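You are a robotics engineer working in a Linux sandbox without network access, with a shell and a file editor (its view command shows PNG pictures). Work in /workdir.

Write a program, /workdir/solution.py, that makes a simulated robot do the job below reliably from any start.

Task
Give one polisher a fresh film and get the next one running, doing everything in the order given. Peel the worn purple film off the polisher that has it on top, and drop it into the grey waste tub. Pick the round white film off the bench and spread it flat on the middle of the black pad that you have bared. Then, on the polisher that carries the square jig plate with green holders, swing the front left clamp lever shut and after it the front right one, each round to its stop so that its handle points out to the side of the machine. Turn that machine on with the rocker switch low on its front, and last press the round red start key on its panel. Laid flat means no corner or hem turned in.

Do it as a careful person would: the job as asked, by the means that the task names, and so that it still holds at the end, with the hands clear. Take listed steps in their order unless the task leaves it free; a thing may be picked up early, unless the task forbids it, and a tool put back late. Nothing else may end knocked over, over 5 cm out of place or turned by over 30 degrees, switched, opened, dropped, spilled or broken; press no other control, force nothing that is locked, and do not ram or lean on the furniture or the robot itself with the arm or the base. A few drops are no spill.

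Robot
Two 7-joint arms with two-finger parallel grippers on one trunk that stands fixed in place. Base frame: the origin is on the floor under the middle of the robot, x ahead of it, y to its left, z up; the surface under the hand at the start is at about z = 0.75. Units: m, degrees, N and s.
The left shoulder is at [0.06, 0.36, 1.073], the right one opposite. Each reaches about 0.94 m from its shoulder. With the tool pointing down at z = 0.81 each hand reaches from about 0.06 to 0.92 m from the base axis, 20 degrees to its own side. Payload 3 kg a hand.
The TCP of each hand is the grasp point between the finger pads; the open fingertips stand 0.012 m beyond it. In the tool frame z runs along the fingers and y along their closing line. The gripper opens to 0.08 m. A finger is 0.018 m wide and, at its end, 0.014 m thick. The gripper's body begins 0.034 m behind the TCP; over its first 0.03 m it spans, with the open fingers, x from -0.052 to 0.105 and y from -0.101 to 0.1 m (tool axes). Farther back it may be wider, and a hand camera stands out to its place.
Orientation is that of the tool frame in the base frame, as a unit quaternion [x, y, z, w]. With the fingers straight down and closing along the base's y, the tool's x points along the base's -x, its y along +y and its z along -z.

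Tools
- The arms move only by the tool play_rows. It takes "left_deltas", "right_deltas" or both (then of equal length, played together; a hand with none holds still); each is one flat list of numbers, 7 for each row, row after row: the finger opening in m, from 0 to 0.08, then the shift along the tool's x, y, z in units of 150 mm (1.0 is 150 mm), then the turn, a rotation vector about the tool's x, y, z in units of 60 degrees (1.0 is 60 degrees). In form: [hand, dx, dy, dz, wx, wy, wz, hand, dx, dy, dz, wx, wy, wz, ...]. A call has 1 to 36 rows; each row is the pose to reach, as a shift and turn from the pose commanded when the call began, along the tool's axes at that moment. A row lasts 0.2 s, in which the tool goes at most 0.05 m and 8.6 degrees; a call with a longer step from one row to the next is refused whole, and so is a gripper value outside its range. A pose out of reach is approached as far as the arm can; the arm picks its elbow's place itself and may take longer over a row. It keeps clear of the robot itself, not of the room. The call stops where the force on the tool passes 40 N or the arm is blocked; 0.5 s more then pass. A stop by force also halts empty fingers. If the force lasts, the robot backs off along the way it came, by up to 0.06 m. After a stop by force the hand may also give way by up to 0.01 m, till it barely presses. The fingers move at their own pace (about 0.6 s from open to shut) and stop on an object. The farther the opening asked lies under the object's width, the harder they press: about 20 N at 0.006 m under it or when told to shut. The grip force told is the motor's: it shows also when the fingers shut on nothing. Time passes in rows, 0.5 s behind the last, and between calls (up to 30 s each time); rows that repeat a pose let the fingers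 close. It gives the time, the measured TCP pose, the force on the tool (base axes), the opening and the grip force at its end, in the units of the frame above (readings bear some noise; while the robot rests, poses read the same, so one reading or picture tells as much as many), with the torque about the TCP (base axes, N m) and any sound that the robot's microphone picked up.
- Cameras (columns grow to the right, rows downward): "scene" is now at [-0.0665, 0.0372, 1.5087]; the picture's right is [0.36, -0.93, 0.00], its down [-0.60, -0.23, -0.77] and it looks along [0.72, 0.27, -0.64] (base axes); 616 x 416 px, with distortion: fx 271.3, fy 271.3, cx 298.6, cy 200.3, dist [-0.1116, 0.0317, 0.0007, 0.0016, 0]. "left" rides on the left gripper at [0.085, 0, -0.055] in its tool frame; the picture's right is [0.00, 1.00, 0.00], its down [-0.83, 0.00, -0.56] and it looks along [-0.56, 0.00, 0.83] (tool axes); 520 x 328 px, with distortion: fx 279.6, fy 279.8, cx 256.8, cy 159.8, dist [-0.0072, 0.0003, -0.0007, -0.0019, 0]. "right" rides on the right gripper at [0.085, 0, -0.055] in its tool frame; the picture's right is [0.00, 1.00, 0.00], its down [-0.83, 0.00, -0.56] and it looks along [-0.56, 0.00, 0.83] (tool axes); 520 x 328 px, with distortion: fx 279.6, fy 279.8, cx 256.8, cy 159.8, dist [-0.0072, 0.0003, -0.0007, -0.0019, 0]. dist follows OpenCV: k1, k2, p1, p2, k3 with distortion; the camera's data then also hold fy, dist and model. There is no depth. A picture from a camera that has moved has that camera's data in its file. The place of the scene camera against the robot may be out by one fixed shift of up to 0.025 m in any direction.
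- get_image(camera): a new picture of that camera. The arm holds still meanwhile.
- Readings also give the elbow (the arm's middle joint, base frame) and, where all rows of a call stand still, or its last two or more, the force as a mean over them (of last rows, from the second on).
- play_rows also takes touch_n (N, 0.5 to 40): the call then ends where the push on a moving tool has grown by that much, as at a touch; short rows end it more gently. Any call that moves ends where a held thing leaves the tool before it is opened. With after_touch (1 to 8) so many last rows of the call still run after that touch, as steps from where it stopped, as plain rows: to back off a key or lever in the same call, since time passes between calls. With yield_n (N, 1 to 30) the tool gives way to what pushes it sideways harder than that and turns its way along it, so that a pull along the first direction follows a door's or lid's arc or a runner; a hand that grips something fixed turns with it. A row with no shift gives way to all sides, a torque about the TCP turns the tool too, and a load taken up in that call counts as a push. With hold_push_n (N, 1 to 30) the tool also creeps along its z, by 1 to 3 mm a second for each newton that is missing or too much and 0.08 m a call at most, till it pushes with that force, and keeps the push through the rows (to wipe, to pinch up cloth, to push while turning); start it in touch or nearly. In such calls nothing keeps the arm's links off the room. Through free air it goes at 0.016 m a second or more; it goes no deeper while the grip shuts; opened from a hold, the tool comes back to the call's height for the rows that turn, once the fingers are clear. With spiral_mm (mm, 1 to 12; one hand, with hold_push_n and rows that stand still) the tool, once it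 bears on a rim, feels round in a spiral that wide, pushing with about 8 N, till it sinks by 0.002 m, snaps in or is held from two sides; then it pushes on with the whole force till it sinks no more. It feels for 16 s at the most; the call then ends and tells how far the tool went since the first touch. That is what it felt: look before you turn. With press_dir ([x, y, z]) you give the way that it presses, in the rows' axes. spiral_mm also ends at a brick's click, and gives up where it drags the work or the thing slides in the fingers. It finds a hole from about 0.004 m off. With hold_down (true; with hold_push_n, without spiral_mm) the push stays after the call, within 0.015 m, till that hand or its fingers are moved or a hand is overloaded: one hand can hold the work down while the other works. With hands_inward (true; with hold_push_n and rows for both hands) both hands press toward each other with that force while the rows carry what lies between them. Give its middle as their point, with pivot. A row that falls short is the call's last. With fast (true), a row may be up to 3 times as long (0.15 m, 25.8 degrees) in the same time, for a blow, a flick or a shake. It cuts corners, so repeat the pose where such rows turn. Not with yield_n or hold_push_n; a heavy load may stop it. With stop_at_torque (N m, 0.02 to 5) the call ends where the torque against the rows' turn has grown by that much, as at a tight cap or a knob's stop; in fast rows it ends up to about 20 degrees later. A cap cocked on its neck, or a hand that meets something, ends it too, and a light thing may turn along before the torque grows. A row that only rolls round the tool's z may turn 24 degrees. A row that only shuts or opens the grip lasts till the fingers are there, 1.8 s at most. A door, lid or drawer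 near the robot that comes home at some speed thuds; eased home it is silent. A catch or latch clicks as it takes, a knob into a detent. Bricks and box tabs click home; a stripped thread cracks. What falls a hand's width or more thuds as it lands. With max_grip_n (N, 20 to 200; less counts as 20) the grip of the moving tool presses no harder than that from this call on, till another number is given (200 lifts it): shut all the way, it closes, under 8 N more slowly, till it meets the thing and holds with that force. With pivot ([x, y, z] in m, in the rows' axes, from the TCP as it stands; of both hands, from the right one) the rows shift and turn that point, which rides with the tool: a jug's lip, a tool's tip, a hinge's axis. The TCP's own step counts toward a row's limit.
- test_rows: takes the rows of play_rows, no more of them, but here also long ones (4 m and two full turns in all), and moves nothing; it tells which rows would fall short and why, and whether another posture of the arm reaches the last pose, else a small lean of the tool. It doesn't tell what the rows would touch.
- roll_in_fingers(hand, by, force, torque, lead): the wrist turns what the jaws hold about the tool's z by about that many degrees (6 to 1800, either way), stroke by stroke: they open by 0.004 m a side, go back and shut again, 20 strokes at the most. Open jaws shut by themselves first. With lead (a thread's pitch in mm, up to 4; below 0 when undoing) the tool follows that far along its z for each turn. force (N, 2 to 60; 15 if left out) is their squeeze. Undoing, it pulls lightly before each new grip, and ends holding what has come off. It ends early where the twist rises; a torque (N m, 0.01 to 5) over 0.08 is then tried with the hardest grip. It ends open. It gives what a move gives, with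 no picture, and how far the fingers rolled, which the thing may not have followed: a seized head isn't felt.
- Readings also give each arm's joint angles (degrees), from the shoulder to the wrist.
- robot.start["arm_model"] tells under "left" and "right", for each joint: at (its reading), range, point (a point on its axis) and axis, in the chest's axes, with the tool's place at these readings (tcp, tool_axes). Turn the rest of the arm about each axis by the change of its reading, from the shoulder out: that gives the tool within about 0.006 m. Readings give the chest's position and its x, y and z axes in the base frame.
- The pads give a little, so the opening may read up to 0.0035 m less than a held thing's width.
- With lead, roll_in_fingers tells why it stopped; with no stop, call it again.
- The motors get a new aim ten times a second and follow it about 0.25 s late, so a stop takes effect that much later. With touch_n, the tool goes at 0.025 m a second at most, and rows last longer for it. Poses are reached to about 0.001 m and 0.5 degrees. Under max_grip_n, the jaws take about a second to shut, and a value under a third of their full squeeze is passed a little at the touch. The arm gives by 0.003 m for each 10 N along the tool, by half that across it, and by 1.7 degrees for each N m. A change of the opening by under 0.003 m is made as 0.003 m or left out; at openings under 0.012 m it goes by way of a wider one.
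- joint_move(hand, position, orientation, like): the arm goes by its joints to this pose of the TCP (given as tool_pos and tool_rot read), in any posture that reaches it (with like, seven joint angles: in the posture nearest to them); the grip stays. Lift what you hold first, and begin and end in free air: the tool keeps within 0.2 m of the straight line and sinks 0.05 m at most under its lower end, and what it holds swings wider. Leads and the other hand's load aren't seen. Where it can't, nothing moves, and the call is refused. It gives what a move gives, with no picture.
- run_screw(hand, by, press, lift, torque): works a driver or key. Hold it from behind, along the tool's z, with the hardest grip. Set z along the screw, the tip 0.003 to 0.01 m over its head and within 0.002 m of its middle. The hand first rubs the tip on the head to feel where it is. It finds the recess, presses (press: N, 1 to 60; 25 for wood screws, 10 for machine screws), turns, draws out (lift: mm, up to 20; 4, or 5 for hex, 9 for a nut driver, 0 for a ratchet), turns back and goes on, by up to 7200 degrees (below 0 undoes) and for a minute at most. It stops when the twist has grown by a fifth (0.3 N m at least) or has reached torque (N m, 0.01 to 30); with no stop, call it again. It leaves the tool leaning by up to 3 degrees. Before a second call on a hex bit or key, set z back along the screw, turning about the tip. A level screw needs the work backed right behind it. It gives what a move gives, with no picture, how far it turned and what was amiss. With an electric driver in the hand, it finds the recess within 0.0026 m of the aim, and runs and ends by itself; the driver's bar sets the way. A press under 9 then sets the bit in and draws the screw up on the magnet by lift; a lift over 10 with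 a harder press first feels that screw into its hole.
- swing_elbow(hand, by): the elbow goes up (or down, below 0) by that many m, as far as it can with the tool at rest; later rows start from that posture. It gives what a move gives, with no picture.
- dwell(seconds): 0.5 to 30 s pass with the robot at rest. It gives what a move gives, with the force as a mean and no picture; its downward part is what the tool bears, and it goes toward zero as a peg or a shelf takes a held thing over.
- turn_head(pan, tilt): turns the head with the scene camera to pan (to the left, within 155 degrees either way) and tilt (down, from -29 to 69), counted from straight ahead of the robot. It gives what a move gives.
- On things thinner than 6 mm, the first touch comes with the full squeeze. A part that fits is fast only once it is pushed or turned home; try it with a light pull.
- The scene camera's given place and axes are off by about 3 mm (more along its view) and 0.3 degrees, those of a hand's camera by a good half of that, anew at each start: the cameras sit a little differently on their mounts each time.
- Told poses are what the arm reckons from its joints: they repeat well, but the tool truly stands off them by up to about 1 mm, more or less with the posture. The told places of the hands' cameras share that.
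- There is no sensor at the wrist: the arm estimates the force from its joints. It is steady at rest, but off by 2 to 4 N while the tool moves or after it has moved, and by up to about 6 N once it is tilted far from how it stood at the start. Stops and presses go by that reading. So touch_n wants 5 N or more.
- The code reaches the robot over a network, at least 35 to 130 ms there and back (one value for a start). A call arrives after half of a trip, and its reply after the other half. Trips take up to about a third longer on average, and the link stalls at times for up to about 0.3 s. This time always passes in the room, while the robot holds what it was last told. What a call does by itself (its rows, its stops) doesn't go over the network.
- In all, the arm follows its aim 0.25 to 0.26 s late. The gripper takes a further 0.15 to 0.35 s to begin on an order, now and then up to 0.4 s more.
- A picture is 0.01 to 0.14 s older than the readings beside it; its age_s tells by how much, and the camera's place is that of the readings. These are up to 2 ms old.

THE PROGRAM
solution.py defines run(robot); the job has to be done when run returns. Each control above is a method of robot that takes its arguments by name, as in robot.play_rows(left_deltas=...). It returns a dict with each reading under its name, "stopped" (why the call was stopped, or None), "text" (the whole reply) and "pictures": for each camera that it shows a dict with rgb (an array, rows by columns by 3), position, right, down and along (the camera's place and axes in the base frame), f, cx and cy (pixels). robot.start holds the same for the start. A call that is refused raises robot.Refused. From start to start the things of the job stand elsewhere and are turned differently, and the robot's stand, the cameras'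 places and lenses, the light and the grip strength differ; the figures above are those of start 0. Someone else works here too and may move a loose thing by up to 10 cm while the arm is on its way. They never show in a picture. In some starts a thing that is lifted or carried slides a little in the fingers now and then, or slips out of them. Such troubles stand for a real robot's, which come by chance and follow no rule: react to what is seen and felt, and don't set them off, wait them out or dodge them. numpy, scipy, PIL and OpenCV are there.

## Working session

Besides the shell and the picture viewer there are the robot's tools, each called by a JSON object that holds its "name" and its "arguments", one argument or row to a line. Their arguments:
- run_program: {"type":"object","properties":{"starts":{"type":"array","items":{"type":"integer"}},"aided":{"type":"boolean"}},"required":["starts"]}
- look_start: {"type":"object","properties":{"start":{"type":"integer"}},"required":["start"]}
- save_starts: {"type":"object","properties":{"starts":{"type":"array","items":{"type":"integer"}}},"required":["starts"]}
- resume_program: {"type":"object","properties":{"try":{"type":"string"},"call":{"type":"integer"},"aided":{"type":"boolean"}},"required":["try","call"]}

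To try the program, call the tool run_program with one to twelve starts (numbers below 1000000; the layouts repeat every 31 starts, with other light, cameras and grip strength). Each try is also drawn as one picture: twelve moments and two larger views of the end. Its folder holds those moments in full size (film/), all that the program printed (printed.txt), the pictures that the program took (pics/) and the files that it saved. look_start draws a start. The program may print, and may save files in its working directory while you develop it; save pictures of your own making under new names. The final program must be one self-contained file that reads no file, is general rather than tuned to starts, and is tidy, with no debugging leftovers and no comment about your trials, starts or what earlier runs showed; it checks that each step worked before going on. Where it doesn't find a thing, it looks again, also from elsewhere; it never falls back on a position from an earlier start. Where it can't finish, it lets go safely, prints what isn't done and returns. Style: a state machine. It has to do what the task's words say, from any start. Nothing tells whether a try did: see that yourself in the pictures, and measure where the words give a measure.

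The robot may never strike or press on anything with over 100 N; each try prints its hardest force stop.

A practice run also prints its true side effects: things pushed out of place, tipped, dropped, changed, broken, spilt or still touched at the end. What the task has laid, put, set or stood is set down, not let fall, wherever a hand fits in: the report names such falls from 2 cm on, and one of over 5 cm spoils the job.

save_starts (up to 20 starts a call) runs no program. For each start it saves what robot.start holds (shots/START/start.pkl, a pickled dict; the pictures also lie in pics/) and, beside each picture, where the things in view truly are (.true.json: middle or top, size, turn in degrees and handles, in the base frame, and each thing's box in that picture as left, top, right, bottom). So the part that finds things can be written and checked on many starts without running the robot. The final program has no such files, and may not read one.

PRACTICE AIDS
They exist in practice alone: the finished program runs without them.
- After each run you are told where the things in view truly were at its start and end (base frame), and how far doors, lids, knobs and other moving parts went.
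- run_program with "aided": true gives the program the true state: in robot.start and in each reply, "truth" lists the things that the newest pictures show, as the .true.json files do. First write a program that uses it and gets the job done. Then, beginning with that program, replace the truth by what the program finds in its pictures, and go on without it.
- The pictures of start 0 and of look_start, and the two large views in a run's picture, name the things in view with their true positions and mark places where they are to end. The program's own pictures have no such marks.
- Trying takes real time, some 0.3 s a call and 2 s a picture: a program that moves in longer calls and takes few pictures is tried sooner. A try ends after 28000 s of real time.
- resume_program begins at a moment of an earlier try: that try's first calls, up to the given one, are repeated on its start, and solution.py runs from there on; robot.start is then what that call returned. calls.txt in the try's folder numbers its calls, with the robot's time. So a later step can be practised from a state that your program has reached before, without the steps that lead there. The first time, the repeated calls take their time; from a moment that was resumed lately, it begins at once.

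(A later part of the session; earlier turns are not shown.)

{"name": "run_program", "arguments": {
  "starts": [22,2,5,7],
  "aided": true
}}

```text
start 22: the program ran to its end; ended at 109 s after 92 calls; force stops 0; side effects: none; picture: runs/029_start22/film.png
truly, at the start (base frame, m): polishing film middle [0.562, 0.469, 1.019], its own corners [[0.517, 0.514, 1.019], [0.517, 0.424, 1.019], [0.607, 0.424, 1.019], [0.607, 0.514, 1.019]], 100% lying open; waste water tub middle [0.265, 0.184, 0.8], turned -104.0 degrees; polishing film middle [0.29, 0.45, 0.75], its own corners [[0.245, 0.495, 0.75], [0.245, 0.405, 0.75], [0.335, 0.405, 0.75], [0.335, 0.495, 0.75]], 100% lying open; first polisher pad seat top [0.562, 0.469, 1.019], turned -90.0 degrees; front left clamp lever middle [0.458, 0.064, 1.043], turned to 115.0 degrees (shut 0.0, open 115.0); front right clamp lever middle [0.452, -0.112, 1.043], turned to 115.0 degrees (shut 0.0, open 115.0); mains switch middle [0.389, -0.102, 0.785], turned to -12.0 degrees (shut -12.0, open 12.0); start key middle [0.409, -0.075, 0.87], slid to -0.0 (shut 0.0, open 0.001); front right clamp lever middle [0.447, 0.374, 1.043], turned to 112.0 degrees (shut 0.0, open 115.0); front left clamp lever middle [0.451, 0.551, 1.043], turned to 115.0 degrees (shut 0.0, open 115.0); rubber polishing pad middle [0.562, 0.469, 1.016], turned -90.0 degrees; platen middle [0.562, 0.469, 1.008], turned to -0.0 degrees (shut 0.0, open 360.0); back right clamp lever middle [0.663, 0.376, 1.043], turned to 115.0 degrees (shut 0.0, open 115.0); back left clamp lever middle [0.66, 0.553, 1.043], turned to 115.0 degrees (shut 0.0, open 115.0); green-holder polishing jig middle [0.561, -0.022, 1.029], turned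 -91.0 degrees; back right clamp lever middle [0.651, -0.131, 1.043], turned to 0.0 degrees (shut 0.0, open 115.0)
truly, at the end (base frame, m): polishing film middle [0.562, 0.469, 1.019], its own corners [[0.517, 0.514, 1.019], [0.517, 0.424, 1.019], [0.607, 0.424, 1.019], [0.607, 0.514, 1.019]], 100% lying open; waste water tub middle [0.265, 0.184, 0.8], turned -104.0 degrees; polishing film middle [0.294, 0.45, 0.753], its own corners [[0.24, 0.482, 0.762], [0.262, 0.396, 0.75], [0.349, 0.418, 0.753], [0.326, 0.504, 0.751]], 100% lying open; first polisher pad seat top [0.562, 0.469, 1.019], turned -90.0 degrees; front left clamp lever middle [0.458, 0.064, 1.043], turned to 115.0 degrees (shut 0.0, open 115.0); front right clamp lever middle [0.452, -0.112, 1.043], turned to 115.0 degrees (shut 0.0, open 115.0); mains switch middle [0.389, -0.102, 0.785], turned to -12.0 degrees (shut -12.0, open 12.0); start key middle [0.409, -0.075, 0.87], slid to -0.0 (shut 0.0, open 0.001); mains switch middle [0.384, 0.384, 0.785], turned to 12.0 degrees (shut -12.0, open 12.0); first fibre polisher middle [0.53, 0.466, 0.912], turned -90.0 degrees; front right clamp lever middle [0.447, 0.374, 1.043], turned to 112.0 degrees (shut 0.0, open 115.0); front left clamp lever middle [0.451, 0.551, 1.043], turned to 115.0 degrees (shut 0.0, open 115.0); front left clamp lever middle [0.617, -0.715, 1.043], turned to 115.0 degrees (shut 0.0, open 115.0); platen middle [0.562, 0.469, 1.008], turned to -0.0 degrees (shut 0.0, open 360.0); rubber polishing pad middle [0.562, 0.469, 1.016], turned -90.0 degrees; bottle cap middle [0.51, -0.455, 0.902], turned -70.0 degrees
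truly, parts that move: front left clamp lever turns from 0 (shut) to 115 (open) degrees: 115 at the start, 115 to 115 on the way, 115 at the end; front right clamp lever turns from 0 (shut) to 115 (open) degrees: 115 at the start, 115 to 115 on the way, 115 at the end; mains switch turns from -12 (shut) to 12 (open) degrees: -12 at the start, -12 to -12 on the way, -12 at the end; start key slides from 0 (shut) to 1 (open) mm: -0 at the start, -0 to -0 on the way, -0 at the end; front right clamp lever turns from 0 (shut) to 115 (open) degrees: 112 at the start, 112 to 112 on the way, 112 at the end; front left clamp lever turns from 0 (shut) to 115 (open) degrees: 115 at the start, 115 to 115 on the way, 115 at the end; platen turns from 0 (shut) to 360 (open) degrees: -0 at the start, -0 to -0 on the way, -0 at the end; back right clamp lever turns from 0 (shut) to 115 (open) degrees: 115 at the start, 115 to 115 on the way, 115 at the end

start 2: the program ran to its end; ended at 120 s after 92 calls; force stops 0; side effects: none; picture: runs/029_start2/film.png
truly, at the start (base frame, m): polishing film middle [0.612, 0.419, 1.019], its own corners [[0.567, 0.464, 1.019], [0.567, 0.374, 1.019], [0.657, 0.374, 1.019], [0.657, 0.464, 1.019]], 100% lying open; waste water tub middle [0.309, 0.083, 0.8], turned 88.0 degrees; polishing film middle [0.34, 0.4, 0.75], its own corners [[0.295, 0.445, 0.75], [0.295, 0.355, 0.75], [0.385, 0.355, 0.75], [0.385, 0.445, 0.75]], 100% lying open; first polisher pad seat top [0.612, 0.419, 1.019], turned -90.0 degrees; front left clamp lever middle [0.508, 0.014, 1.043], turned to 115.0 degrees (shut 0.0, open 115.0); front right clamp lever middle [0.502, -0.162, 1.043], turned to 115.0 degrees (shut 0.0, open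 115.0); mains switch middle [0.439, -0.152, 0.785], turned to -12.0 degrees (shut -12.0, open 12.0); start key middle [0.459, -0.125, 0.87], slid to -0.0 (shut 0.0, open 0.001); green-holder polishing jig middle [0.611, -0.072, 1.029], turned -91.0 degrees; front right clamp lever middle [0.497, 0.324, 1.043], turned to 112.0 degrees (shut 0.0, open 115.0); back right clamp lever middle [0.713, 0.326, 1.043], turned to 115.0 degrees (shut 0.0, open 115.0); platen middle [0.618, -0.069, 1.008], turned to 0.0 degrees (shut 0.0, open 360.0); rubber polishing pad middle [0.612, 0.419, 1.016], turned -90.0 degrees; front left clamp lever middle [0.501, 0.501, 1.043], turned to 115.0 degrees (shut 0.0, open 115.0); platen middle [0.612, 0.419, 1.008], turned to -0.0 degrees (shut 0.0, open 360.0); back right clamp lever middle [0.701, -0.181, 1.043], turned to 0.0 degrees (shut 0.0, open 115.0)
truly, at the end (base frame, m): polishing film middle [0.612, 0.419, 1.019], its own corners [[0.567, 0.464, 1.019], [0.567, 0.374, 1.019], [0.657, 0.374, 1.019], [0.657, 0.464, 1.019]], 100% lying open; polishing film middle [0.345, 0.401, 0.758], its own corners [[0.283, 0.411, 0.754], [0.34, 0.344, 0.768], [0.406, 0.391, 0.767], [0.353, 0.462, 0.76]], 99% lying open; first polisher pad seat top [0.612, 0.419, 1.019], turned -90.0 degrees; front left clamp lever middle [0.508, 0.014, 1.043], turned to 115.0 degrees (shut 0.0, open 115.0); front right clamp lever middle [0.502, -0.162, 1.043], turned to 115.0 degrees (shut 0.0, open 115.0); mains switch middle [0.439, -0.152, 0.785], turned to -12.0 degrees (shut -12.0, open 12.0); start key middle [0.459, -0.125, 0.87], slid to -0.0 (shut 0.0, open 0.001); mains switch middle [0.434, 0.334, 0.785], turned to 12.0 degrees (shut -12.0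, open 12.0); masking tape roll middle [0.494, 0.223, 0.76], turned -60.0 degrees; first fibre polisher middle [0.58, 0.416, 0.912], turned -90.0 degrees; front right clamp lever middle [0.497, 0.324, 1.043], turned to 112.0 degrees (shut 0.0, open 115.0); water bottle middle [0.463, 0.117, 0.828], turned -70.0 degrees; front left clamp lever middle [0.501, 0.501, 1.043], turned to 115.0 degrees (shut 0.0, open 115.0); bottle cap middle [0.463, 0.117, 0.902], turned -70.0 degrees; platen middle [0.612, 0.419, 1.008], turned to -0.0 degrees (shut 0.0, open 360.0); rubber polishing pad middle [0.612, 0.419, 1.016], turned -90.0 degrees
truly, parts that move: front left clamp lever turns from 0 (shut) to 115 (open) degrees: 115 at the start, 115 to 115 on the way, 115 at the end; front right clamp lever turns from 0 (shut) to 115 (open) degrees: 115 at the start, 115 to 115 on the way, 115 at the end; mains switch turns from -12 (shut) to 12 (open) degrees: -12 at the start, -12 to -12 on the way, -12 at the end; start key slides from 0 (shut) to 1 (open) mm: -0 at the start, -0 to -0 on the way, -0 at the end; front right clamp lever turns from 0 (shut) to 115 (open) degrees: 112 at the start, 112 to 112 on the way, 112 at the end; back right clamp lever turns from 0 (shut) to 115 (open) degrees: 115 at the start, 115 to 115 on the way, 115 at the end; platen turns from 0 (shut) to 360 (open) degrees: 0 at the start, 0 to 0 on the way, 0 at the end; front left clamp lever turns from 0 (shut) to 115 (open) degrees: 115 at the start, 115 to 115 on the way, 115 at the end

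start 5: the program ran to its end; ended at 120 s after 92 calls; force stops 0; side effects: none; picture: runs/029_start5/film.png
truly, at the start (base frame, m): polishing film middle [0.662, 0.419, 1.019], its own corners [[0.617, 0.464, 1.019], [0.617, 0.374, 1.019], [0.707, 0.374, 1.019], [0.707, 0.464, 1.019]], 100% lying open; waste water tub middle [0.359, 0.064, 0.8], turned 3.0 degrees; polishing film middle [0.39, 0.4, 0.75], its own corners [[0.345, 0.445, 0.75], [0.345, 0.355, 0.75], [0.435, 0.355, 0.75], [0.435, 0.445, 0.75]], 100% lying open; first polisher pad seat top [0.662, 0.419, 1.019], turned -90.0 degrees; front left clamp lever middle [0.558, 0.014, 1.043], turned to 115.0 degrees (shut 0.0, open 115.0); front right clamp lever middle [0.552, -0.162, 1.043], turned to 115.0 degrees (shut 0.0, open 115.0); mains switch middle [0.489, -0.152, 0.785], turned to -12.0 degrees (shut -12.0, open 12.0); start key middle [0.509, -0.125, 0.87], slid to -0.0 (shut 0.0, open 0.001); green-holder polishing jig middle [0.661, -0.073, 1.029], turned -91.0 degrees; back right clamp lever middle [0.751, -0.181, 1.043], turned to 0.0 degrees (shut 0.0, open 115.0); front right clamp lever middle [0.547, 0.324, 1.043], turned to 112.0 degrees (shut 0.0, open 115.0); back left clamp lever middle [0.758, 0.034, 1.043], turned to 0.0 degrees (shut 0.0, open 115.0); front left clamp lever middle [0.551, 0.501, 1.043], turned to 115.0 degrees (shut 0.0, open 115.0); rubber polishing pad middle [0.662, 0.419, 1.016], turned -90.0 degrees; back right clamp lever middle [0.763, 0.325, 1.043], turned to 115.0 degrees (shut 0.0, open 115.0); platen middle [0.662, 0.419, 1.008], turned to -0.0 degrees (shut 0.0, open 360.0)
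truly, at the end (base frame, m): waste water tub middle [0.359, 0.064, 0.8], turned 3.0 degrees; polishing film middle [0.394, 0.41, 0.754], its own corners [[0.342, 0.446, 0.75], [0.358, 0.359, 0.76], [0.445, 0.373, 0.751], [0.431, 0.462, 0.751]], 100% lying open; front left clamp lever middle [0.558, 0.014, 1.043], turned to 115.0 degrees (shut 0.0, open 115.0); front right clamp lever middle [0.552, -0.162, 1.043], turned to 115.0 degrees (shut 0.0, open 115.0); mains switch middle [0.489, -0.152, 0.785], turned to -12.0 degrees (shut -12.0, open 12.0); start key middle [0.509, -0.125, 0.87], slid to -0.0 (shut 0.0, open 0.001); first fibre polisher middle [0.63, 0.416, 0.912], turned -90.0 degrees; front left clamp lever middle [0.551, 0.501, 1.043], turned to 115.0 degrees (shut 0.0, open 115.0); bottle cap middle [0.61, -0.505, 0.902], turned -70.0 degrees; clear plastic tub middle [0.695, 0.145, 0.787], turned -93.0 degrees; fibre connector middle [0.381, 0.8, 0.866], turned -177.0 degrees; fibre connector middle [0.654, 0.706, 0.839], turned -119.0 degrees; cable tail middle [0.56, 0.773, 0.838]; fibre connector middle [0.468, 0.789, 0.93], turned -151.0 degrees; mode key middle [0.511, -0.013, 0.87], slid to -0.0 (shut 0.0, open 0.001); clear plastic bag middle [0.693, 0.089, 0.824]
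truly, parts that move: front left clamp lever turns from 0 (shut) to 115 (open) degrees: 115 at the start, 115 to 115 on the way, 115 at the end; front right clamp lever turns from 0 (shut) to 115 (open) degrees: 115 at the start, 115 to 115 on the way, 115 at the end; mains switch turns from -12 (shut) to 12 (open) degrees: -12 at the start, -12 to -12 on the way, -12 at the end; start key slides from 0 (shut) to 1 (open) mm: -0 at the start, -0 to -0 on the way, -0 at the end; back right clamp lever turns from 0 (shut) to 115 (open) degrees: 0 at the start, 0 to 0 on the way, 0 at the end; front right clamp lever turns from 0 (shut) to 115 (open) degrees: 112 at the start, 112 to 112 on the way, 112 at the end; back left clamp lever turns from 0 (shut) to 115 (open) degrees: 0 at the start, 0 to 115 on the way, 115 at the end; front left clamp lever turns from 0 (shut) to 115 (open) degrees: 115 at the start, 115 to 115 on the way, 115 at the end

start 7: the program ran to its end; ended at 121 s after 92 calls; force stops 0; side effects: none; picture: runs/029_start7/film.png
truly, at the start (base frame, m): polishing film middle [0.712, 0.369, 1.019], its own corners [[0.667, 0.414, 1.019], [0.667, 0.324, 1.019], [0.757, 0.324, 1.019], [0.757, 0.414, 1.019]], 100% lying open; waste water tub middle [0.42, 0.086, 0.8], turned -10.0 degrees; polishing film middle [0.44, 0.35, 0.75], its own corners [[0.395, 0.395, 0.75], [0.395, 0.305, 0.75], [0.485, 0.305, 0.75], [0.485, 0.395, 0.75]], 100% lying open; first polisher pad seat top [0.712, 0.369, 1.019], turned -90.0 degrees; front left clamp lever middle [0.608, -0.036, 1.043], turned to 115.0 degrees (shut 0.0, open 115.0); front right clamp lever middle [0.602, -0.212, 1.043], turned to 115.0 degrees (shut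 0.0, open 115.0); mains switch middle [0.539, -0.202, 0.785], turned to -12.0 degrees (shut -12.0, open 12.0); start key middle [0.559, -0.175, 0.87], slid to -0.0 (shut 0.0, open 0.001); front right clamp lever middle [0.597, 0.274, 1.043], turned to 112.0 degrees (shut 0.0, open 115.0); back right clamp lever middle [0.801, -0.231, 1.043], turned to 0.0 degrees (shut 0.0, open 115.0); green-holder polishing jig middle [0.711, -0.122, 1.029], turned -91.0 degrees; front left clamp lever middle [0.601, 0.451, 1.043], turned to 115.0 degrees (shut 0.0, open 115.0); rubber polishing pad middle [0.712, 0.369, 1.016], turned -90.0 degrees; platen middle [0.712, 0.369, 1.008], turned to -0.0 degrees (shut 0.0, open 360.0); back right clamp lever middle [0.813, 0.276, 1.043], turned to 115.0 degrees (shut 0.0, open 115.0); back left clamp lever middle [0.808, -0.016, 1.043], turned to 0.0 degrees (shut 0.0, open 115.0)
truly, at the end (base frame, m): polishing film middle [0.712, 0.369, 1.019], its own corners [[0.667, 0.414, 1.019], [0.667, 0.324, 1.019], [0.757, 0.324, 1.019], [0.757, 0.414, 1.019]], 100% lying open; polishing film middle [0.439, 0.354, 0.75], its own corners [[0.389, 0.394, 0.75], [0.4, 0.304, 0.75], [0.489, 0.315, 0.75], [0.478, 0.405, 0.75]], 100% lying open; first polisher pad seat top [0.712, 0.369, 1.019], turned -90.0 degrees; front left clamp lever middle [0.608, -0.036, 1.043], turned to 115.0 degrees (shut 0.0, open 115.0); front right clamp lever middle [0.602, -0.212, 1.043], turned to 115.0 degrees (shut 0.0, open 115.0); mains switch middle [0.539, -0.202, 0.785], turned to -12.0 degrees (shut -12.0, open 12.0); start key middle [0.559, -0.175, 0.87], slid to -0.0 (shut 0.0, open 0.001); masking tape roll middle [0.594, 0.173, 0.76], turned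 -60.0 degrees; first fibre polisher middle [0.68, 0.366, 0.912], turned -90.0 degrees; front right clamp lever middle [0.597, 0.274, 1.043], turned to 112.0 degrees (shut 0.0, open 115.0); front left clamp lever middle [0.601, 0.451, 1.043], turned to 115.0 degrees (shut 0.0, open 115.0); platen middle [0.712, 0.369, 1.008], turned to -0.0 degrees (shut 0.0, open 360.0); rubber polishing pad middle [0.712, 0.369, 1.016], turned -90.0 degrees; rubber polishing pad middle [0.747, 0.124, 0.815], turned -93.0 degrees; fibre connector middle [0.431, 0.75, 0.866], turned -177.0 degrees; clear plastic tub middle [0.745, 0.095, 0.787], turned -93.0 degrees
truly, parts that move: front left clamp lever turns from 0 (shut) to 115 (open) degrees: 115 at the start, 115 to 115 on the way, 115 at the end; front right clamp lever turns from 0 (shut) to 115 (open) degrees: 115 at the start, 115 to 115 on the way, 115 at the end; mains switch turns from -12 (shut) to 12 (open) degrees: -12 at the start, -12 to -12 on the way, -12 at the end; start key slides from 0 (shut) to 1 (open) mm: -0 at the start, -0 to -0 on the way, -0 at the end; front right clamp lever turns from 0 (shut) to 115 (open) degrees: 112 at the start, 112 to 112 on the way, 112 at the end; back right clamp lever turns from 0 (shut) to 115 (open) degrees: 0 at the start, 0 to 0 on the way, 0 at the end; front left clamp lever turns from 0 (shut) to 115 (open) degrees: 115 at the start, 115 to 115 on the way, 115 at the end; platen turns from 0 (shut) to 360 (open) degrees: -0 at the start, -0 to -0 on the way, -0 at the end
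```

```bash
cd /workdir; grep -h '^X' runs/029_start{22,2,5,7}/log.txt | cut -c1-260
```

```text
X [-82, -74, 109, 172, 106, 72, -75]
X 0.001 (0, 0) z0.1 F 3.3/3.0 3.3/3.4 tilt [0. 0.] tq [ 0.   -0.01] | t0 c0,0,0,0 o1.00 | F4 t11 c0,0,0,0 o1.00 | F4 t21 c0,1,0,1 o0.92 | UP t53 c20,13,22,19 o0.70 | END t1 c0,0,1,0 o1.00
X 0.001 (0.003, 0) z0.1 F 3.9/3.0 4.1/4.0 tilt [-0.   -0.11] tq [-0.04 -0.03] | t1 c0,0,1,0 o1.00 | F4 t16 c0,0,0,1 o0.99 | F4 t23 c0,0,0,1 o0.86 | UP t70 c11,5,38,29 o0.62 | END t1 c0,0,0,0 o1.00
X 0.001 (0, 0.003) z0.4 F 3.3/2.0 3.6/2.5 tilt [-0.   -0.11] tq [-0.07  0.12] | t1 c0,0,0,0 o1.00 | F3 t17 c0,0,0,0 o1.00 | F2 t25 c0,1,0,0 o0.86 | UP t56 c27,15,20,23 o0.57 | END t1 c0,0,0,0 o1.00
X 0.0015 (0, 0) z0.1 F 5.8/6.9 5.8/7.2 tilt [-0.   -0.11] tq [-0.1   0.13] | t1 c0,0,0,0 o1.00 | F7 t21 c13,0,9,0 o0.99 | F6 t32 c16,0,15,0 o0.83 | UP t55 c23,18,27,24 o0.57 | END t9 c0,2,1,7 o1.00
X 0.002 (0, 0) z0.3 F 4.9/5.5 5.2/5.3 tilt [0.   0.11] tq [-0.02 -0.03] | t8 c6,1,4,0 o1.00 | F3 t21 c1,0,0,0 o0.97 | F5 t27 c1,1,0,0 o0.83 | UP t71 c44,25,14,2 o0.61 | END t9 c1,2,0,8 o1.00
X 0.002 (-0.004, 0.003) z0.2 F 5.5/5.0 4.9/4.9 tilt [-0.   -0.11] tq [-0.12 -0.21] | t9 c6,0,5,1 o1.00 | F5 t20 c1,0,0,0 o0.97 | F6 t27 c1,1,0,0 o0.83 | UP t63 c25,15,37,26 o0.60 | END t9 c9,0,4,0 o1.00
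X 0.003 (0, 0) z0.2 F 11.6/4.4 11.9/4.1 tilt [-0.   -0.11] tq [ 0.33 -0.21] | t5 c5,0,2,0 o1.00 | F17 t22 c4,1,11,0 o0.95 | F13 t29 c4,4,13,0 o0.82 | UP t75 c0,17,60,30 o0.72 | END t12 c12,0,3,1 o1.00
X [-77, -75, 107, 166, 103, 71, -63]
X 0.001 (0, 0) z0.0 F 3.7/4.1 3.9/3.9 tilt [0. 0.] tq [ 0.04 -0.13] | t0 c0,0,0,0 o1.00 | F4 t18 c0,0,0,0 o1.00 | F4 t32 c0,0,1,0 o0.87 | UP t1 c0,0,0,0 o1.00 | END t1 c0,0,0,0 o1.00
X 0.001 (0.003, 0) z0.2 F 1.4/0.9 1.1/1.1 tilt [-0.   -0.11] tq [-0.02  0.26] | t1 c0,0,0,0 o1.00 | F3 t18 c0,0,0,0 o0.97 | F3 t26 c0,0,0,0 o0.83 | UP t58 c20,13,29,19 o0.60 | END t1 c0,0,0,0 o1.00
X 0.001 (0, 0.003) z0.0 F 3.0/5.4 3.5/4.2 tilt [-0.   -0.46] tq [0.01 0.02] | t1 c0,0,0,0 o1.00 | F4 t9 c0,0,0,0 o1.00 | F4 t19 c0,2,0,1 o0.92 | UP t53 c14,6,27,16 o0.76 | END t1 c0,0,0,0 o1.00
X 0.0015 (0, 0) z0.1 F 2.3/2.3 2.1/2.0 tilt [-0.   -0.11] tq [0.1  0.02] | t1 c0,0,0,0 o1.00 | F2 t17 c0,0,0,0 o0.97 | F2 t26 c0,0,0,0 o0.84 | UP t57 c25,20,25,16 o0.54 | END t1 c0,0,0,0 o1.00
X 0.002 (0, 0) z0.1 F 5.8/5.8 5.6/5.6 tilt [0.   0.11] tq [-0.02 -0.05] | t1 c0,0,0,0 o1.00 | F6 t19 c2,4,2,3 o0.94 | F6 t25 c4,7,3,5 o0.81 | UP t55 c45,8,37,3 o0.68 | END t1 c0,0,0,0 o1.00
X 0.002 (-0.004, 0.003) z0.0 F 5.4/5.4 5.3/5.3 tilt [-0.   -0.23] tq [-0.13  0.11] | t1 c0,0,0,0 o1.00 | F8 t28 c24,0,19,1 o0.91 | F7 t39 c35,1,30,2 o0.78 | UP t64 c61,21,55,28 o0.69 | END t34 c8,27,6,5 o0.97
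X 0.003 (0, 0) z0.0 F 8.3/8.5 8.3/8.1 tilt [0.   0.34] tq [-0.04 -0.21] | t25 c13,1,24,0 o0.97 | F8 t40 c39,0,37,0 o0.77 | F8 t49 c40,0,40,0 o0.59 | UP t25 c4,17,17,10 o0.99 | END t25 c4,18,17,10 o0.99
X [87, 51, -71, 157, 90, 48, -64]
X 0.001 (0, 0) z0.2 F 3.7/3.9 3.9/4.0 tilt [0. 0.] tq [0.11 0.38] | t0 c0,0,0,0 o1.00 | F4 t18 c0,0,0,0 o1.00 | F4 t28 c0,0,0,0 o0.87 | UP t67 c11,15,32,29 o0.56 | END t4 c1,1,0,0 o1.00
X 0.001 (0.003, 0) z-0.2 F 3.0/3.0 3.0/3.0 tilt [0. 0.] tq [ 0.08 -0.18] | t4 c1,2,0,0 o1.00 | F3 t18 c0,0,0,0 o0.96 | F4 t25 c0,0,0,0 o0.82 | UP t62 c16,7,32,23 o0.60 | END t4 c1,1,0,0 o1.00
X 0.001 (0, 0.003) z0.1 F 6.6/7.1 6.4/6.3 tilt [-0.   -0.11] tq [-0.17  0.1 ] | t4 c1,1,0,0 o1.00 | F5 t19 c0,0,0,0 o0.97 | F5 t26 c0,0,0,0 o0.83 | UP t58 c27,16,23,22 o0.54 | END t1 c0,0,0,1 o1.00
X 0.0015 (0, 0) z-0.1 F 3.9/3.7 3.9/3.9 tilt [0.   0.34] tq [-0.02 -0.03] | t1 c0,0,0,0 o1.00 | F4 t20 c1,0,0,0 o1.00 | F5 t32 c8,0,0,0 o0.87 | UP t68 c3,20,44,24 o0.71 | END t3 c0,2,0,0 o1.00
X 0.002 (0, 0) z-0.1 F 3.7/3.1 3.7/3.9 tilt [0. 0.] tq [-0.12  0.01] | t3 c0,2,0,0 o1.00 | F4 t18 c0,0,0,1 o0.96 | F6 t26 c0,0,0,1 o0.83 | UP t64 c5,5,42,17 o0.75 | END t5 c2,0,0,0 o1.00
X 0.002 (-0.004, 0.003) z0.0 F 3.1/1.1 2.9/2.5 tilt [0.   0.23] tq [-0.16  0.03] | t5 c2,0,0,0 o1.00 | F2 t22 c4,1,0,0 o0.98 | F2 t35 c13,1,1,0 o0.82 | UP t83 c6,0,57,43 o0.65 | END t15 c0,11,1,1 o1.00
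X 0.003 (0, 0) z-0.1 F 9.2/9.5 9.4/9.4 tilt [-0.   -0.11] tq [0.25 0.16] | t9 c0,0,1,0 o1.00 | F9 t21 c0,0,0,0 o0.95 | F10 t28 c0,0,0,2 o0.80 | UP t78 c1,1,52,34 o0.62 | END t15 c0,10,1,1 o1.00
X [89, 58, -71, 149, 88, 54, -54]
X 0.001 (0, 0) z0.0 F 2.0/2.0 2.0/2.0 tilt [-0.   -0.34] tq [ 0.32 -0.17] | t0 c0,0,0,0 o1.00 | F3 t17 c0,0,0,0 o1.00 | F3 t27 c0,0,0,0 o0.91 | UP t63 c38,24,1,8 o0.81 | END t1 c0,0,0,0 o1.00
X 0.001 (0.003, 0) z0.2 F 5.2/3.6 4.9/5.2 tilt [ 0.11 -0.11] tq [-0.13  0.1 ] | t1 c0,0,0,0 o1.00 | F4 t1 c0,0,0,0 o1.00 | F4 t19 c0,0,0,0 o0.96 | UP t50 c15,16,26,17 o0.74 | END t1 c0,0,0,0 o1.00
X 0.001 (0, 0.003) z-0.2 F 4.7/4.6 4.7/4.5 tilt [-0.   -0.11] tq [-0.22  0.19] | t1 c0,0,0,0 o1.00 | F4 t1 c0,0,0,0 o1.00 | F4 t16 c0,1,0,4 o0.99 | UP t1 c0,0,0,0 o1.00 | END t1 c0,0,0,0 o1.00
X 0.0015 (0, 0) z0.0 F 4.6/4.4 4.3/4.3 tilt [0.11 0.11] tq [-0.46 -0.06] | t1 c0,0,0,0 o1.00 | F5 t19 c0,0,0,1 o0.98 | F5 t28 c0,1,1,2 o0.85 | UP t53 c26,12,30,16 o0.64 | END t1 c0,0,0,0 o1.00
X 0.002 (0, 0) z0.0 F 4.9/4.9 5.0/5.1 tilt [0. 0.] tq [-0.14  0.09] | t1 c0,0,0,0 o1.00 | F6 t20 c0,0,0,0 o0.94 | F5 t26 c0,1,1,2 o0.79 | UP t59 c32,20,31,15 o0.59 | END t1 c0,0,0,0 o1.00
X 0.002 (-0.004, 0.003) z-0.1 F 8.0/8.1 7.9/8.0 tilt [-0.   -0.11] tq [ 0.11 -0.01] | t1 c0,0,0,0 o1.00 | F8 t20 c0,1,0,0 o0.96 | F7 t26 c1,1,0,0 o0.83 | UP t57 c32,13,26,15 o0.54 | END t2 c0,0,0,0 o1.00
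X 0.003 (0, 0) z-0.1 F 7.5/7.3 7.4/7.3 tilt [-0.   -0.23] tq [-0.01  0.01] | t1 c0,0,0,0 o1.00 | F10 t18 c0,0,0,0 o0.96 | F10 t26 c1,1,0,1 o0.81 | UP t59 c32,17,30,18 o0.60 | END t2 c0,0,0,0 o1.00
```

```bash
cd /workdir && ls -la . src dev && wc -l src/* && cat dev/build.sh && cat src/a_head.py src/c_arm.py src/e_run.py
```

```text
.:
total 80
drwxr-xr-x 10 agent agent  4096 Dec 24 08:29 .
drwxr-xr-x 22 root  root   4096 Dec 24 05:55 ..
drwxr-xr-x  2 agent agent  4096 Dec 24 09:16 __pycache__
drwxr-xr-x  2 agent agent  4096 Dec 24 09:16 dev
drwxr-xr-x  2 agent agent  4096 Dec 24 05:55 pics
drwxr-xr-x 67 agent agent  4096 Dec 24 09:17 runs
drwxr-xr-x 42 agent agent  4096 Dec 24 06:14 shots
-rw-r--r--  1 agent agent 40516 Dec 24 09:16 solution.py
drwxr-xr-x  2 agent agent  4096 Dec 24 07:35 src
drwxr-xr-x  2 agent agent  4096 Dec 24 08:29 src_v1
drwxr-xr-x  3 agent agent  4096 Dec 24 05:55 start0

dev:
total 3756
drwxr-xr-x  2 agent agent    4096 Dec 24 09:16 .
drwxr-xr-x 10 agent agent    4096 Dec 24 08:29 ..
-rwxr-xr-x  1 agent agent     365 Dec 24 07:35 build.sh
-rw-r--r--  1 agent agent    1759 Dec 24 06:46 cam.py
-rw-r--r--  1 agent agent    1135 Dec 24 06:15 e1.py
-rw-r--r--  1 agent agent    2613 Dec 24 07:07 e10.py
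-rw-r--r--  1 agent agent    1136 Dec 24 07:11 e11.py
-rw-r--r--  1 agent agent    4078 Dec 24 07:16 e12.py
-rw-r--r--  1 agent agent    1502 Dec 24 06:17 e2.py
-rw-r--r--  1 agent agent    1519 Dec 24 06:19 e3.py
-rw-r--r--  1 agent agent     632 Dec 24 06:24 e4.py
-rw-r--r--  1 agent agent    1595 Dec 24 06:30 e5.py
-rw-r--r--  1 agent agent    1388 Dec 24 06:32 e6.py
-rw-r--r--  1 agent agent    1511 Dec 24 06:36 e7.py
-rw-r--r--  1 agent agent    1877 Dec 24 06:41 e8.py
-rw-r--r--  1 agent agent    3066 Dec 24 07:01 e9.py
-rw-r--r--  1 agent agent    2572 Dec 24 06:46 kin.py
-rw-r--r--  1 agent agent    2820 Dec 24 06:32 lib0.py
-rw-r--r--  1 agent agent    1651 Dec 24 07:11 lib1.py
-rw-r--r--  1 agent agent    3324 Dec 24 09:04 log.py
-rw-r--r--  1 agent agent 1973652 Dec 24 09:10 m1.png
-rw-r--r--  1 agent agent 1662877 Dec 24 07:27 m2.png
-rw-r--r--  1 agent agent     453 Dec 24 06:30 mk.py
-rw-r--r--  1 agent agent     811 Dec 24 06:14 mont.py
-rw-r--r--  1 agent agent     962 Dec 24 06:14 summ.py
-rw-r--r--  1 agent agent     481 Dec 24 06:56 t1.py
-rw-r--r--  1 agent agent    1327 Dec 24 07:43 t10.py
-rw-r--r--  1 agent agent    1044 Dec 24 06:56 t2.py
-rw-r--r--  1 agent agent    1446 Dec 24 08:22 t20.py
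-rw-r--r--  1 agent agent     816 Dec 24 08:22 t21.py
-rw-r--r--  1 agent agent     785 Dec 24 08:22 t22.py
-rw-r--r--  1 agent agent     759 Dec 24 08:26 t23.py
-rw-r--r--  1 agent agent    1721 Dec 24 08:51 t24.py
-rw-r--r--  1 agent agent     965 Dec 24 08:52 t25.py
-rw-r--r--  1 agent agent     815 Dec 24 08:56 t26.py
-rw-r--r--  1 agent agent    1180 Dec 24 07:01 t3.py
-rw-r--r--  1 agent agent    1165 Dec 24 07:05 t4.py
-rw-r--r--  1 agent agent     670 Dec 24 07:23 t5.py
-rw-r--r--  1 agent agent     559 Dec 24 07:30 t6.py
-rw-r--r--  1 agent agent    1275 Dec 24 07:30 t7.py
-rw-r--r--  1 agent agent    1120 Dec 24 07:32 t8.py
-rw-r--r--  1 agent agent     359 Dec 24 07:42 t9.py
-rw-r--r--  1 agent agent     898 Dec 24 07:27 truth.py
-rw-r--r--  1 agent agent     710 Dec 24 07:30 vis.py
-rw-r--r--  1 agent agent    2404 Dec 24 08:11 x1.py
-rw-r--r--  1 agent agent    1637 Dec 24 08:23 x2.py
-rw-r--r--  1 agent agent     218 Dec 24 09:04 x3.py
-rw-r--r--  1 agent agent    1466 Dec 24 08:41 x4.py
-rw-r--r--  1 agent agent    1707 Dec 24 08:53 x5.py
-rw-r--r--  1 agent agent    2100 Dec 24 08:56 x6.py
-rw-r--r--  1 agent agent    1525 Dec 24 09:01 x7.py
-rw-r--r--  1 agent agent    1528 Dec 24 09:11 x8.py
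-rw-r--r--  1 agent agent    1917 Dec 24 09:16 x9.py

src:
total 56
drwxr-xr-x  2 agent agent  4096 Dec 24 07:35 .
drwxr-xr-x 10 agent agent  4096 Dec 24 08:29 ..
-rw-r--r--  1 agent agent  1536 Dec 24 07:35 a_head.py
-rw-r--r--  1 agent agent  7153 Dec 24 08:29 b_vision.py
-rw-r--r--  1 agent agent  5806 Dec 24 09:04 c_arm.py
-rw-r--r--  1 agent agent 20743 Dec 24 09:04 d_job.py
-rw-r--r--  1 agent agent    37 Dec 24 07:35 e_run.py
   58 src/a_head.py
  124 src/b_vision.py
  128 src/c_arm.py
  438 src/d_job.py
    2 src/e_run.py
  750 total
#!/bin/bash
# build.sh [extra files]: the program, with development files behind it if given
cd /workdir; cat src/a_head.py src/b_vision.py src/c_arm.py src/d_job.py src/e_run.py "$@" > solution.py; python3 -m py_compile solution.py && python3 -c "exec(open('/workdir/solution.py').read().replace(\"open('log.txt', 'w')\",\"open('/dev/null','w')\"))" && echo built
"""Change the film on one polisher, then clamp, switch on and start the one with the jig.

The job is a state machine (class Job). Every place is measured in the pictures of the
run itself; the constants below are the sizes of the things and of the hand, in metres.
A thing's place is (x, y, z, yaw in degrees). A polisher's frame lies on the floor under
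its middle, with x pointing away from its panel.
"""
import collections
import enum
import itertools

import cv2
import numpy as np
from scipy import ndimage
from scipy.spatial.transform import Rotation

BENCH_Z = 0.75
FILM_RADIUS = 0.0635
TUB_HALF = np.array([0.08, 0.065])
TUB_RIM_Z = 0.85

PAD_Z = 1.019
JIG_Z = 1.038
FRONT_X = -0.175
PANEL_MIDDLE = np.array([-0.1388, -0.001, 0.8936])
PANEL_HALF = np.array([0.078, 0.0445])
PANEL_UP = np.array([0.426, 0.0, 0.905])

UP = np.array([0.0, 0.0, 1.0])


def vec(*values):
    return np.array(values, float)


def turn(axis, degrees):
    return Rotation.from_euler(axis, degrees, degrees=True).as_matrix()


def to_base(place, point):
    """A point given in the frame of a thing, in the base frame."""
    return place[:3] + np.asarray(point, float) @ turn("z", place[3]).T


def to_local(place, point):
    """A point given in the base frame, in the frame of a thing."""
    return (np.asarray(point, float) - place[:3]) @ turn("z", place[3])


def grid(*axes):
    return np.array(list(itertools.product(*axes)), float)


def span(half, step):
    count = int(round(half / step))
    return np.arange(-count, count + 1) * step


# ---------------------------------------------------------------- moving

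DOWN = np.diag([-1.0, 1.0, -1.0])
OPEN = 0.08
TIP_LENGTH = 0.0132
GIVE = 0.0005
LEFT_SHOULDER = vec(0.06, 0.36, 0)
HAND_BODY = np.vstack([
    grid([-0.033, 0.033], span(0.102, 0.017), [-0.034, -0.07, -0.11]),
    grid([-0.052], [-0.03, 0.03], [-0.05, -0.11]),
    grid([0.06, 0.105], [-0.03, 0.03], [-0.045, -0.1]),
])

Box = collections.namedtuple("Box", "place low high")


class Trouble(Exception):
    """A step went wrong; the text says how."""


def clearance(boxes, position, rotation):
    """The least distance between the body of a hand at this pose and any of the boxes."""
    points = position + HAND_BODY @ rotation.T
    least = np.inf
    for box in boxes:
        local = to_local(box.place, points)
        beyond = np.maximum(box.low - local, local - box.high)
        distances = np.linalg.norm(np.maximum(beyond, 0), axis=1) + np.minimum(beyond.max(axis=1), 0)
        least = min(least, distances.min())
    return least


def shoulder_distance(point):
    return np.linalg.norm((point - LEFT_SHOULDER)[:2])


def reaching_down(point, yaw, upright_beyond):
    """The left tool pointing down, with the wrist leaning outward where the shoulder is near."""
    distance = shoulder_distance(point)
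    lean = np.radians(np.clip((upright_beyond - distance) * 220, 0, 25))
    axis = np.cross(UP, point - LEFT_SHOULDER) / distance
    return Rotation.from_rotvec(lean * axis).as_matrix() @ turn("z", yaw) @ DOWN


class Arm:
    """One arm with its gripper and its camera."""

    def __init__(self, robot, side):
        self.robot, self.side, self.grip, self.clicks = robot, side, OPEN, 0
        self.note(robot.start)

    def note(self, reply):
        self.position = np.array(reply[self.side + "_tool_pos"], float)
        self.rotation = Rotation.from_quat(reply[self.side + "_tool_rot"]).as_matrix()
        self.push = reply[self.side + "_ft_force"][2]
        self.elbow_z = reply[self.side + "_elbow"][2]
        self.clicks += "click" in reply["text"]
        return reply

    def look(self):
        return View(self.robot.get_image(camera=self.side)["pictures"][self.side])

    def play(self, poses, **options):
        deltas = []
        for position, rotation in poses:
            shift = self.rotation.T @ (position - self.position) / 0.15
            twist = Rotation.from_matrix(self.rotation.T @ rotation).as_rotvec(degrees=True) / 60
            deltas += [float(value) for value in (self.grip, *shift, *twist)]
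        return self.note(self.robot.play_rows(**{self.side + "_deltas": deltas}, **options))

    def follow(self, poses, step=0.04, **options):
        """Go through these poses in straight lines, until something stops the arm."""
        rows = [(self.position, self.rotation)]
        for position, rotation in poses:
            start, facing = rows[-1]
            twist = Rotation.from_matrix(facing.T @ rotation).as_rotvec()
            count = int(max(np.linalg.norm(position - start) / step, np.degrees(np.linalg.norm(twist)) / 7)) + 1
            for share in np.arange(1, count + 1) / count:
                rows.append((start + share * (position - start), facing @ Rotation.from_rotvec(share * twist).as_matrix()))
        rows.append(rows[-1])
        for first in range(1, len(rows), 36):
            reply = self.play(rows[first:first + 36], **options)
            if reply["stopped"]:
                break
        return reply

    def move(self, position, rotation=None, step=0.04, slack=0.004, **options):
        """Go straight to a pose through free air, and make sure of having got there."""
        rotation = self.rotation if rotation is None else rotation
        for _ in range(3):
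            stopped = self.follow([(position, rotation)], step, **options)["stopped"]
            if stopped and "left the tool" not in stopped:
                raise Trouble(f"the {self.side} hand met something on its way")
            tilt = np.degrees(Rotation.from_matrix(self.rotation.T @ rotation).magnitude())
            if np.linalg.norm(self.position - position) < slack and tilt < 600 * slack:
                return
        raise Trouble(f"the {self.side} hand cannot reach {np.round(position, 3)}")

    def shift(self, offset, grip=None, rows=1):
        """Shift the commanded pose, so that a push that is on the tool stays on it."""
        self.grip = self.grip if grip is None else grip
        self.play([(self.position + share * offset, self.rotation) for share in np.arange(1, rows + 1) / rows])

        self.shift(np.zeros(3), opening)

    def swing_elbow_to(self, height):
        self.note(self.robot.swing_elbow(hand=self.side, by=height - self.elbow_z))

    def take_posture(self, joints):
        """Hold this pose with the arm in the posture nearest to these joint angles."""
        orientation = Rotation.from_matrix(self.rotation).as_quat().tolist()
        self.note(self.robot.joint_move(hand=self.side, position=self.position.tolist(), orientation=orientation, like=joints))

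    def bear_on(self, point, force):
        """Set the fingertips on the level surface at point in one stroke, and go on until they press about this hard."""
        touching = point + TIP_LENGTH * UP
        self.move(touching + 0.01 * UP, step=0.01, touch_n=15)
        free = self.push
        rows = [(touching + height * UP, self.rotation) for height in [0.007, 0.004, 0.001] + [-force * GIVE] * 3]
        for _ in range(10):
            reply = self.play(rows)
            if reply["stopped"] or reply[self.side + "_mean force"][2] - free > 0.8 * force:
                return
            rows = [(self.position - 0.001 * UP, self.rotation)] * 3
        raise Trouble("the fingertips found nothing to bear on")


def run(robot):
    Job(robot).run()
```

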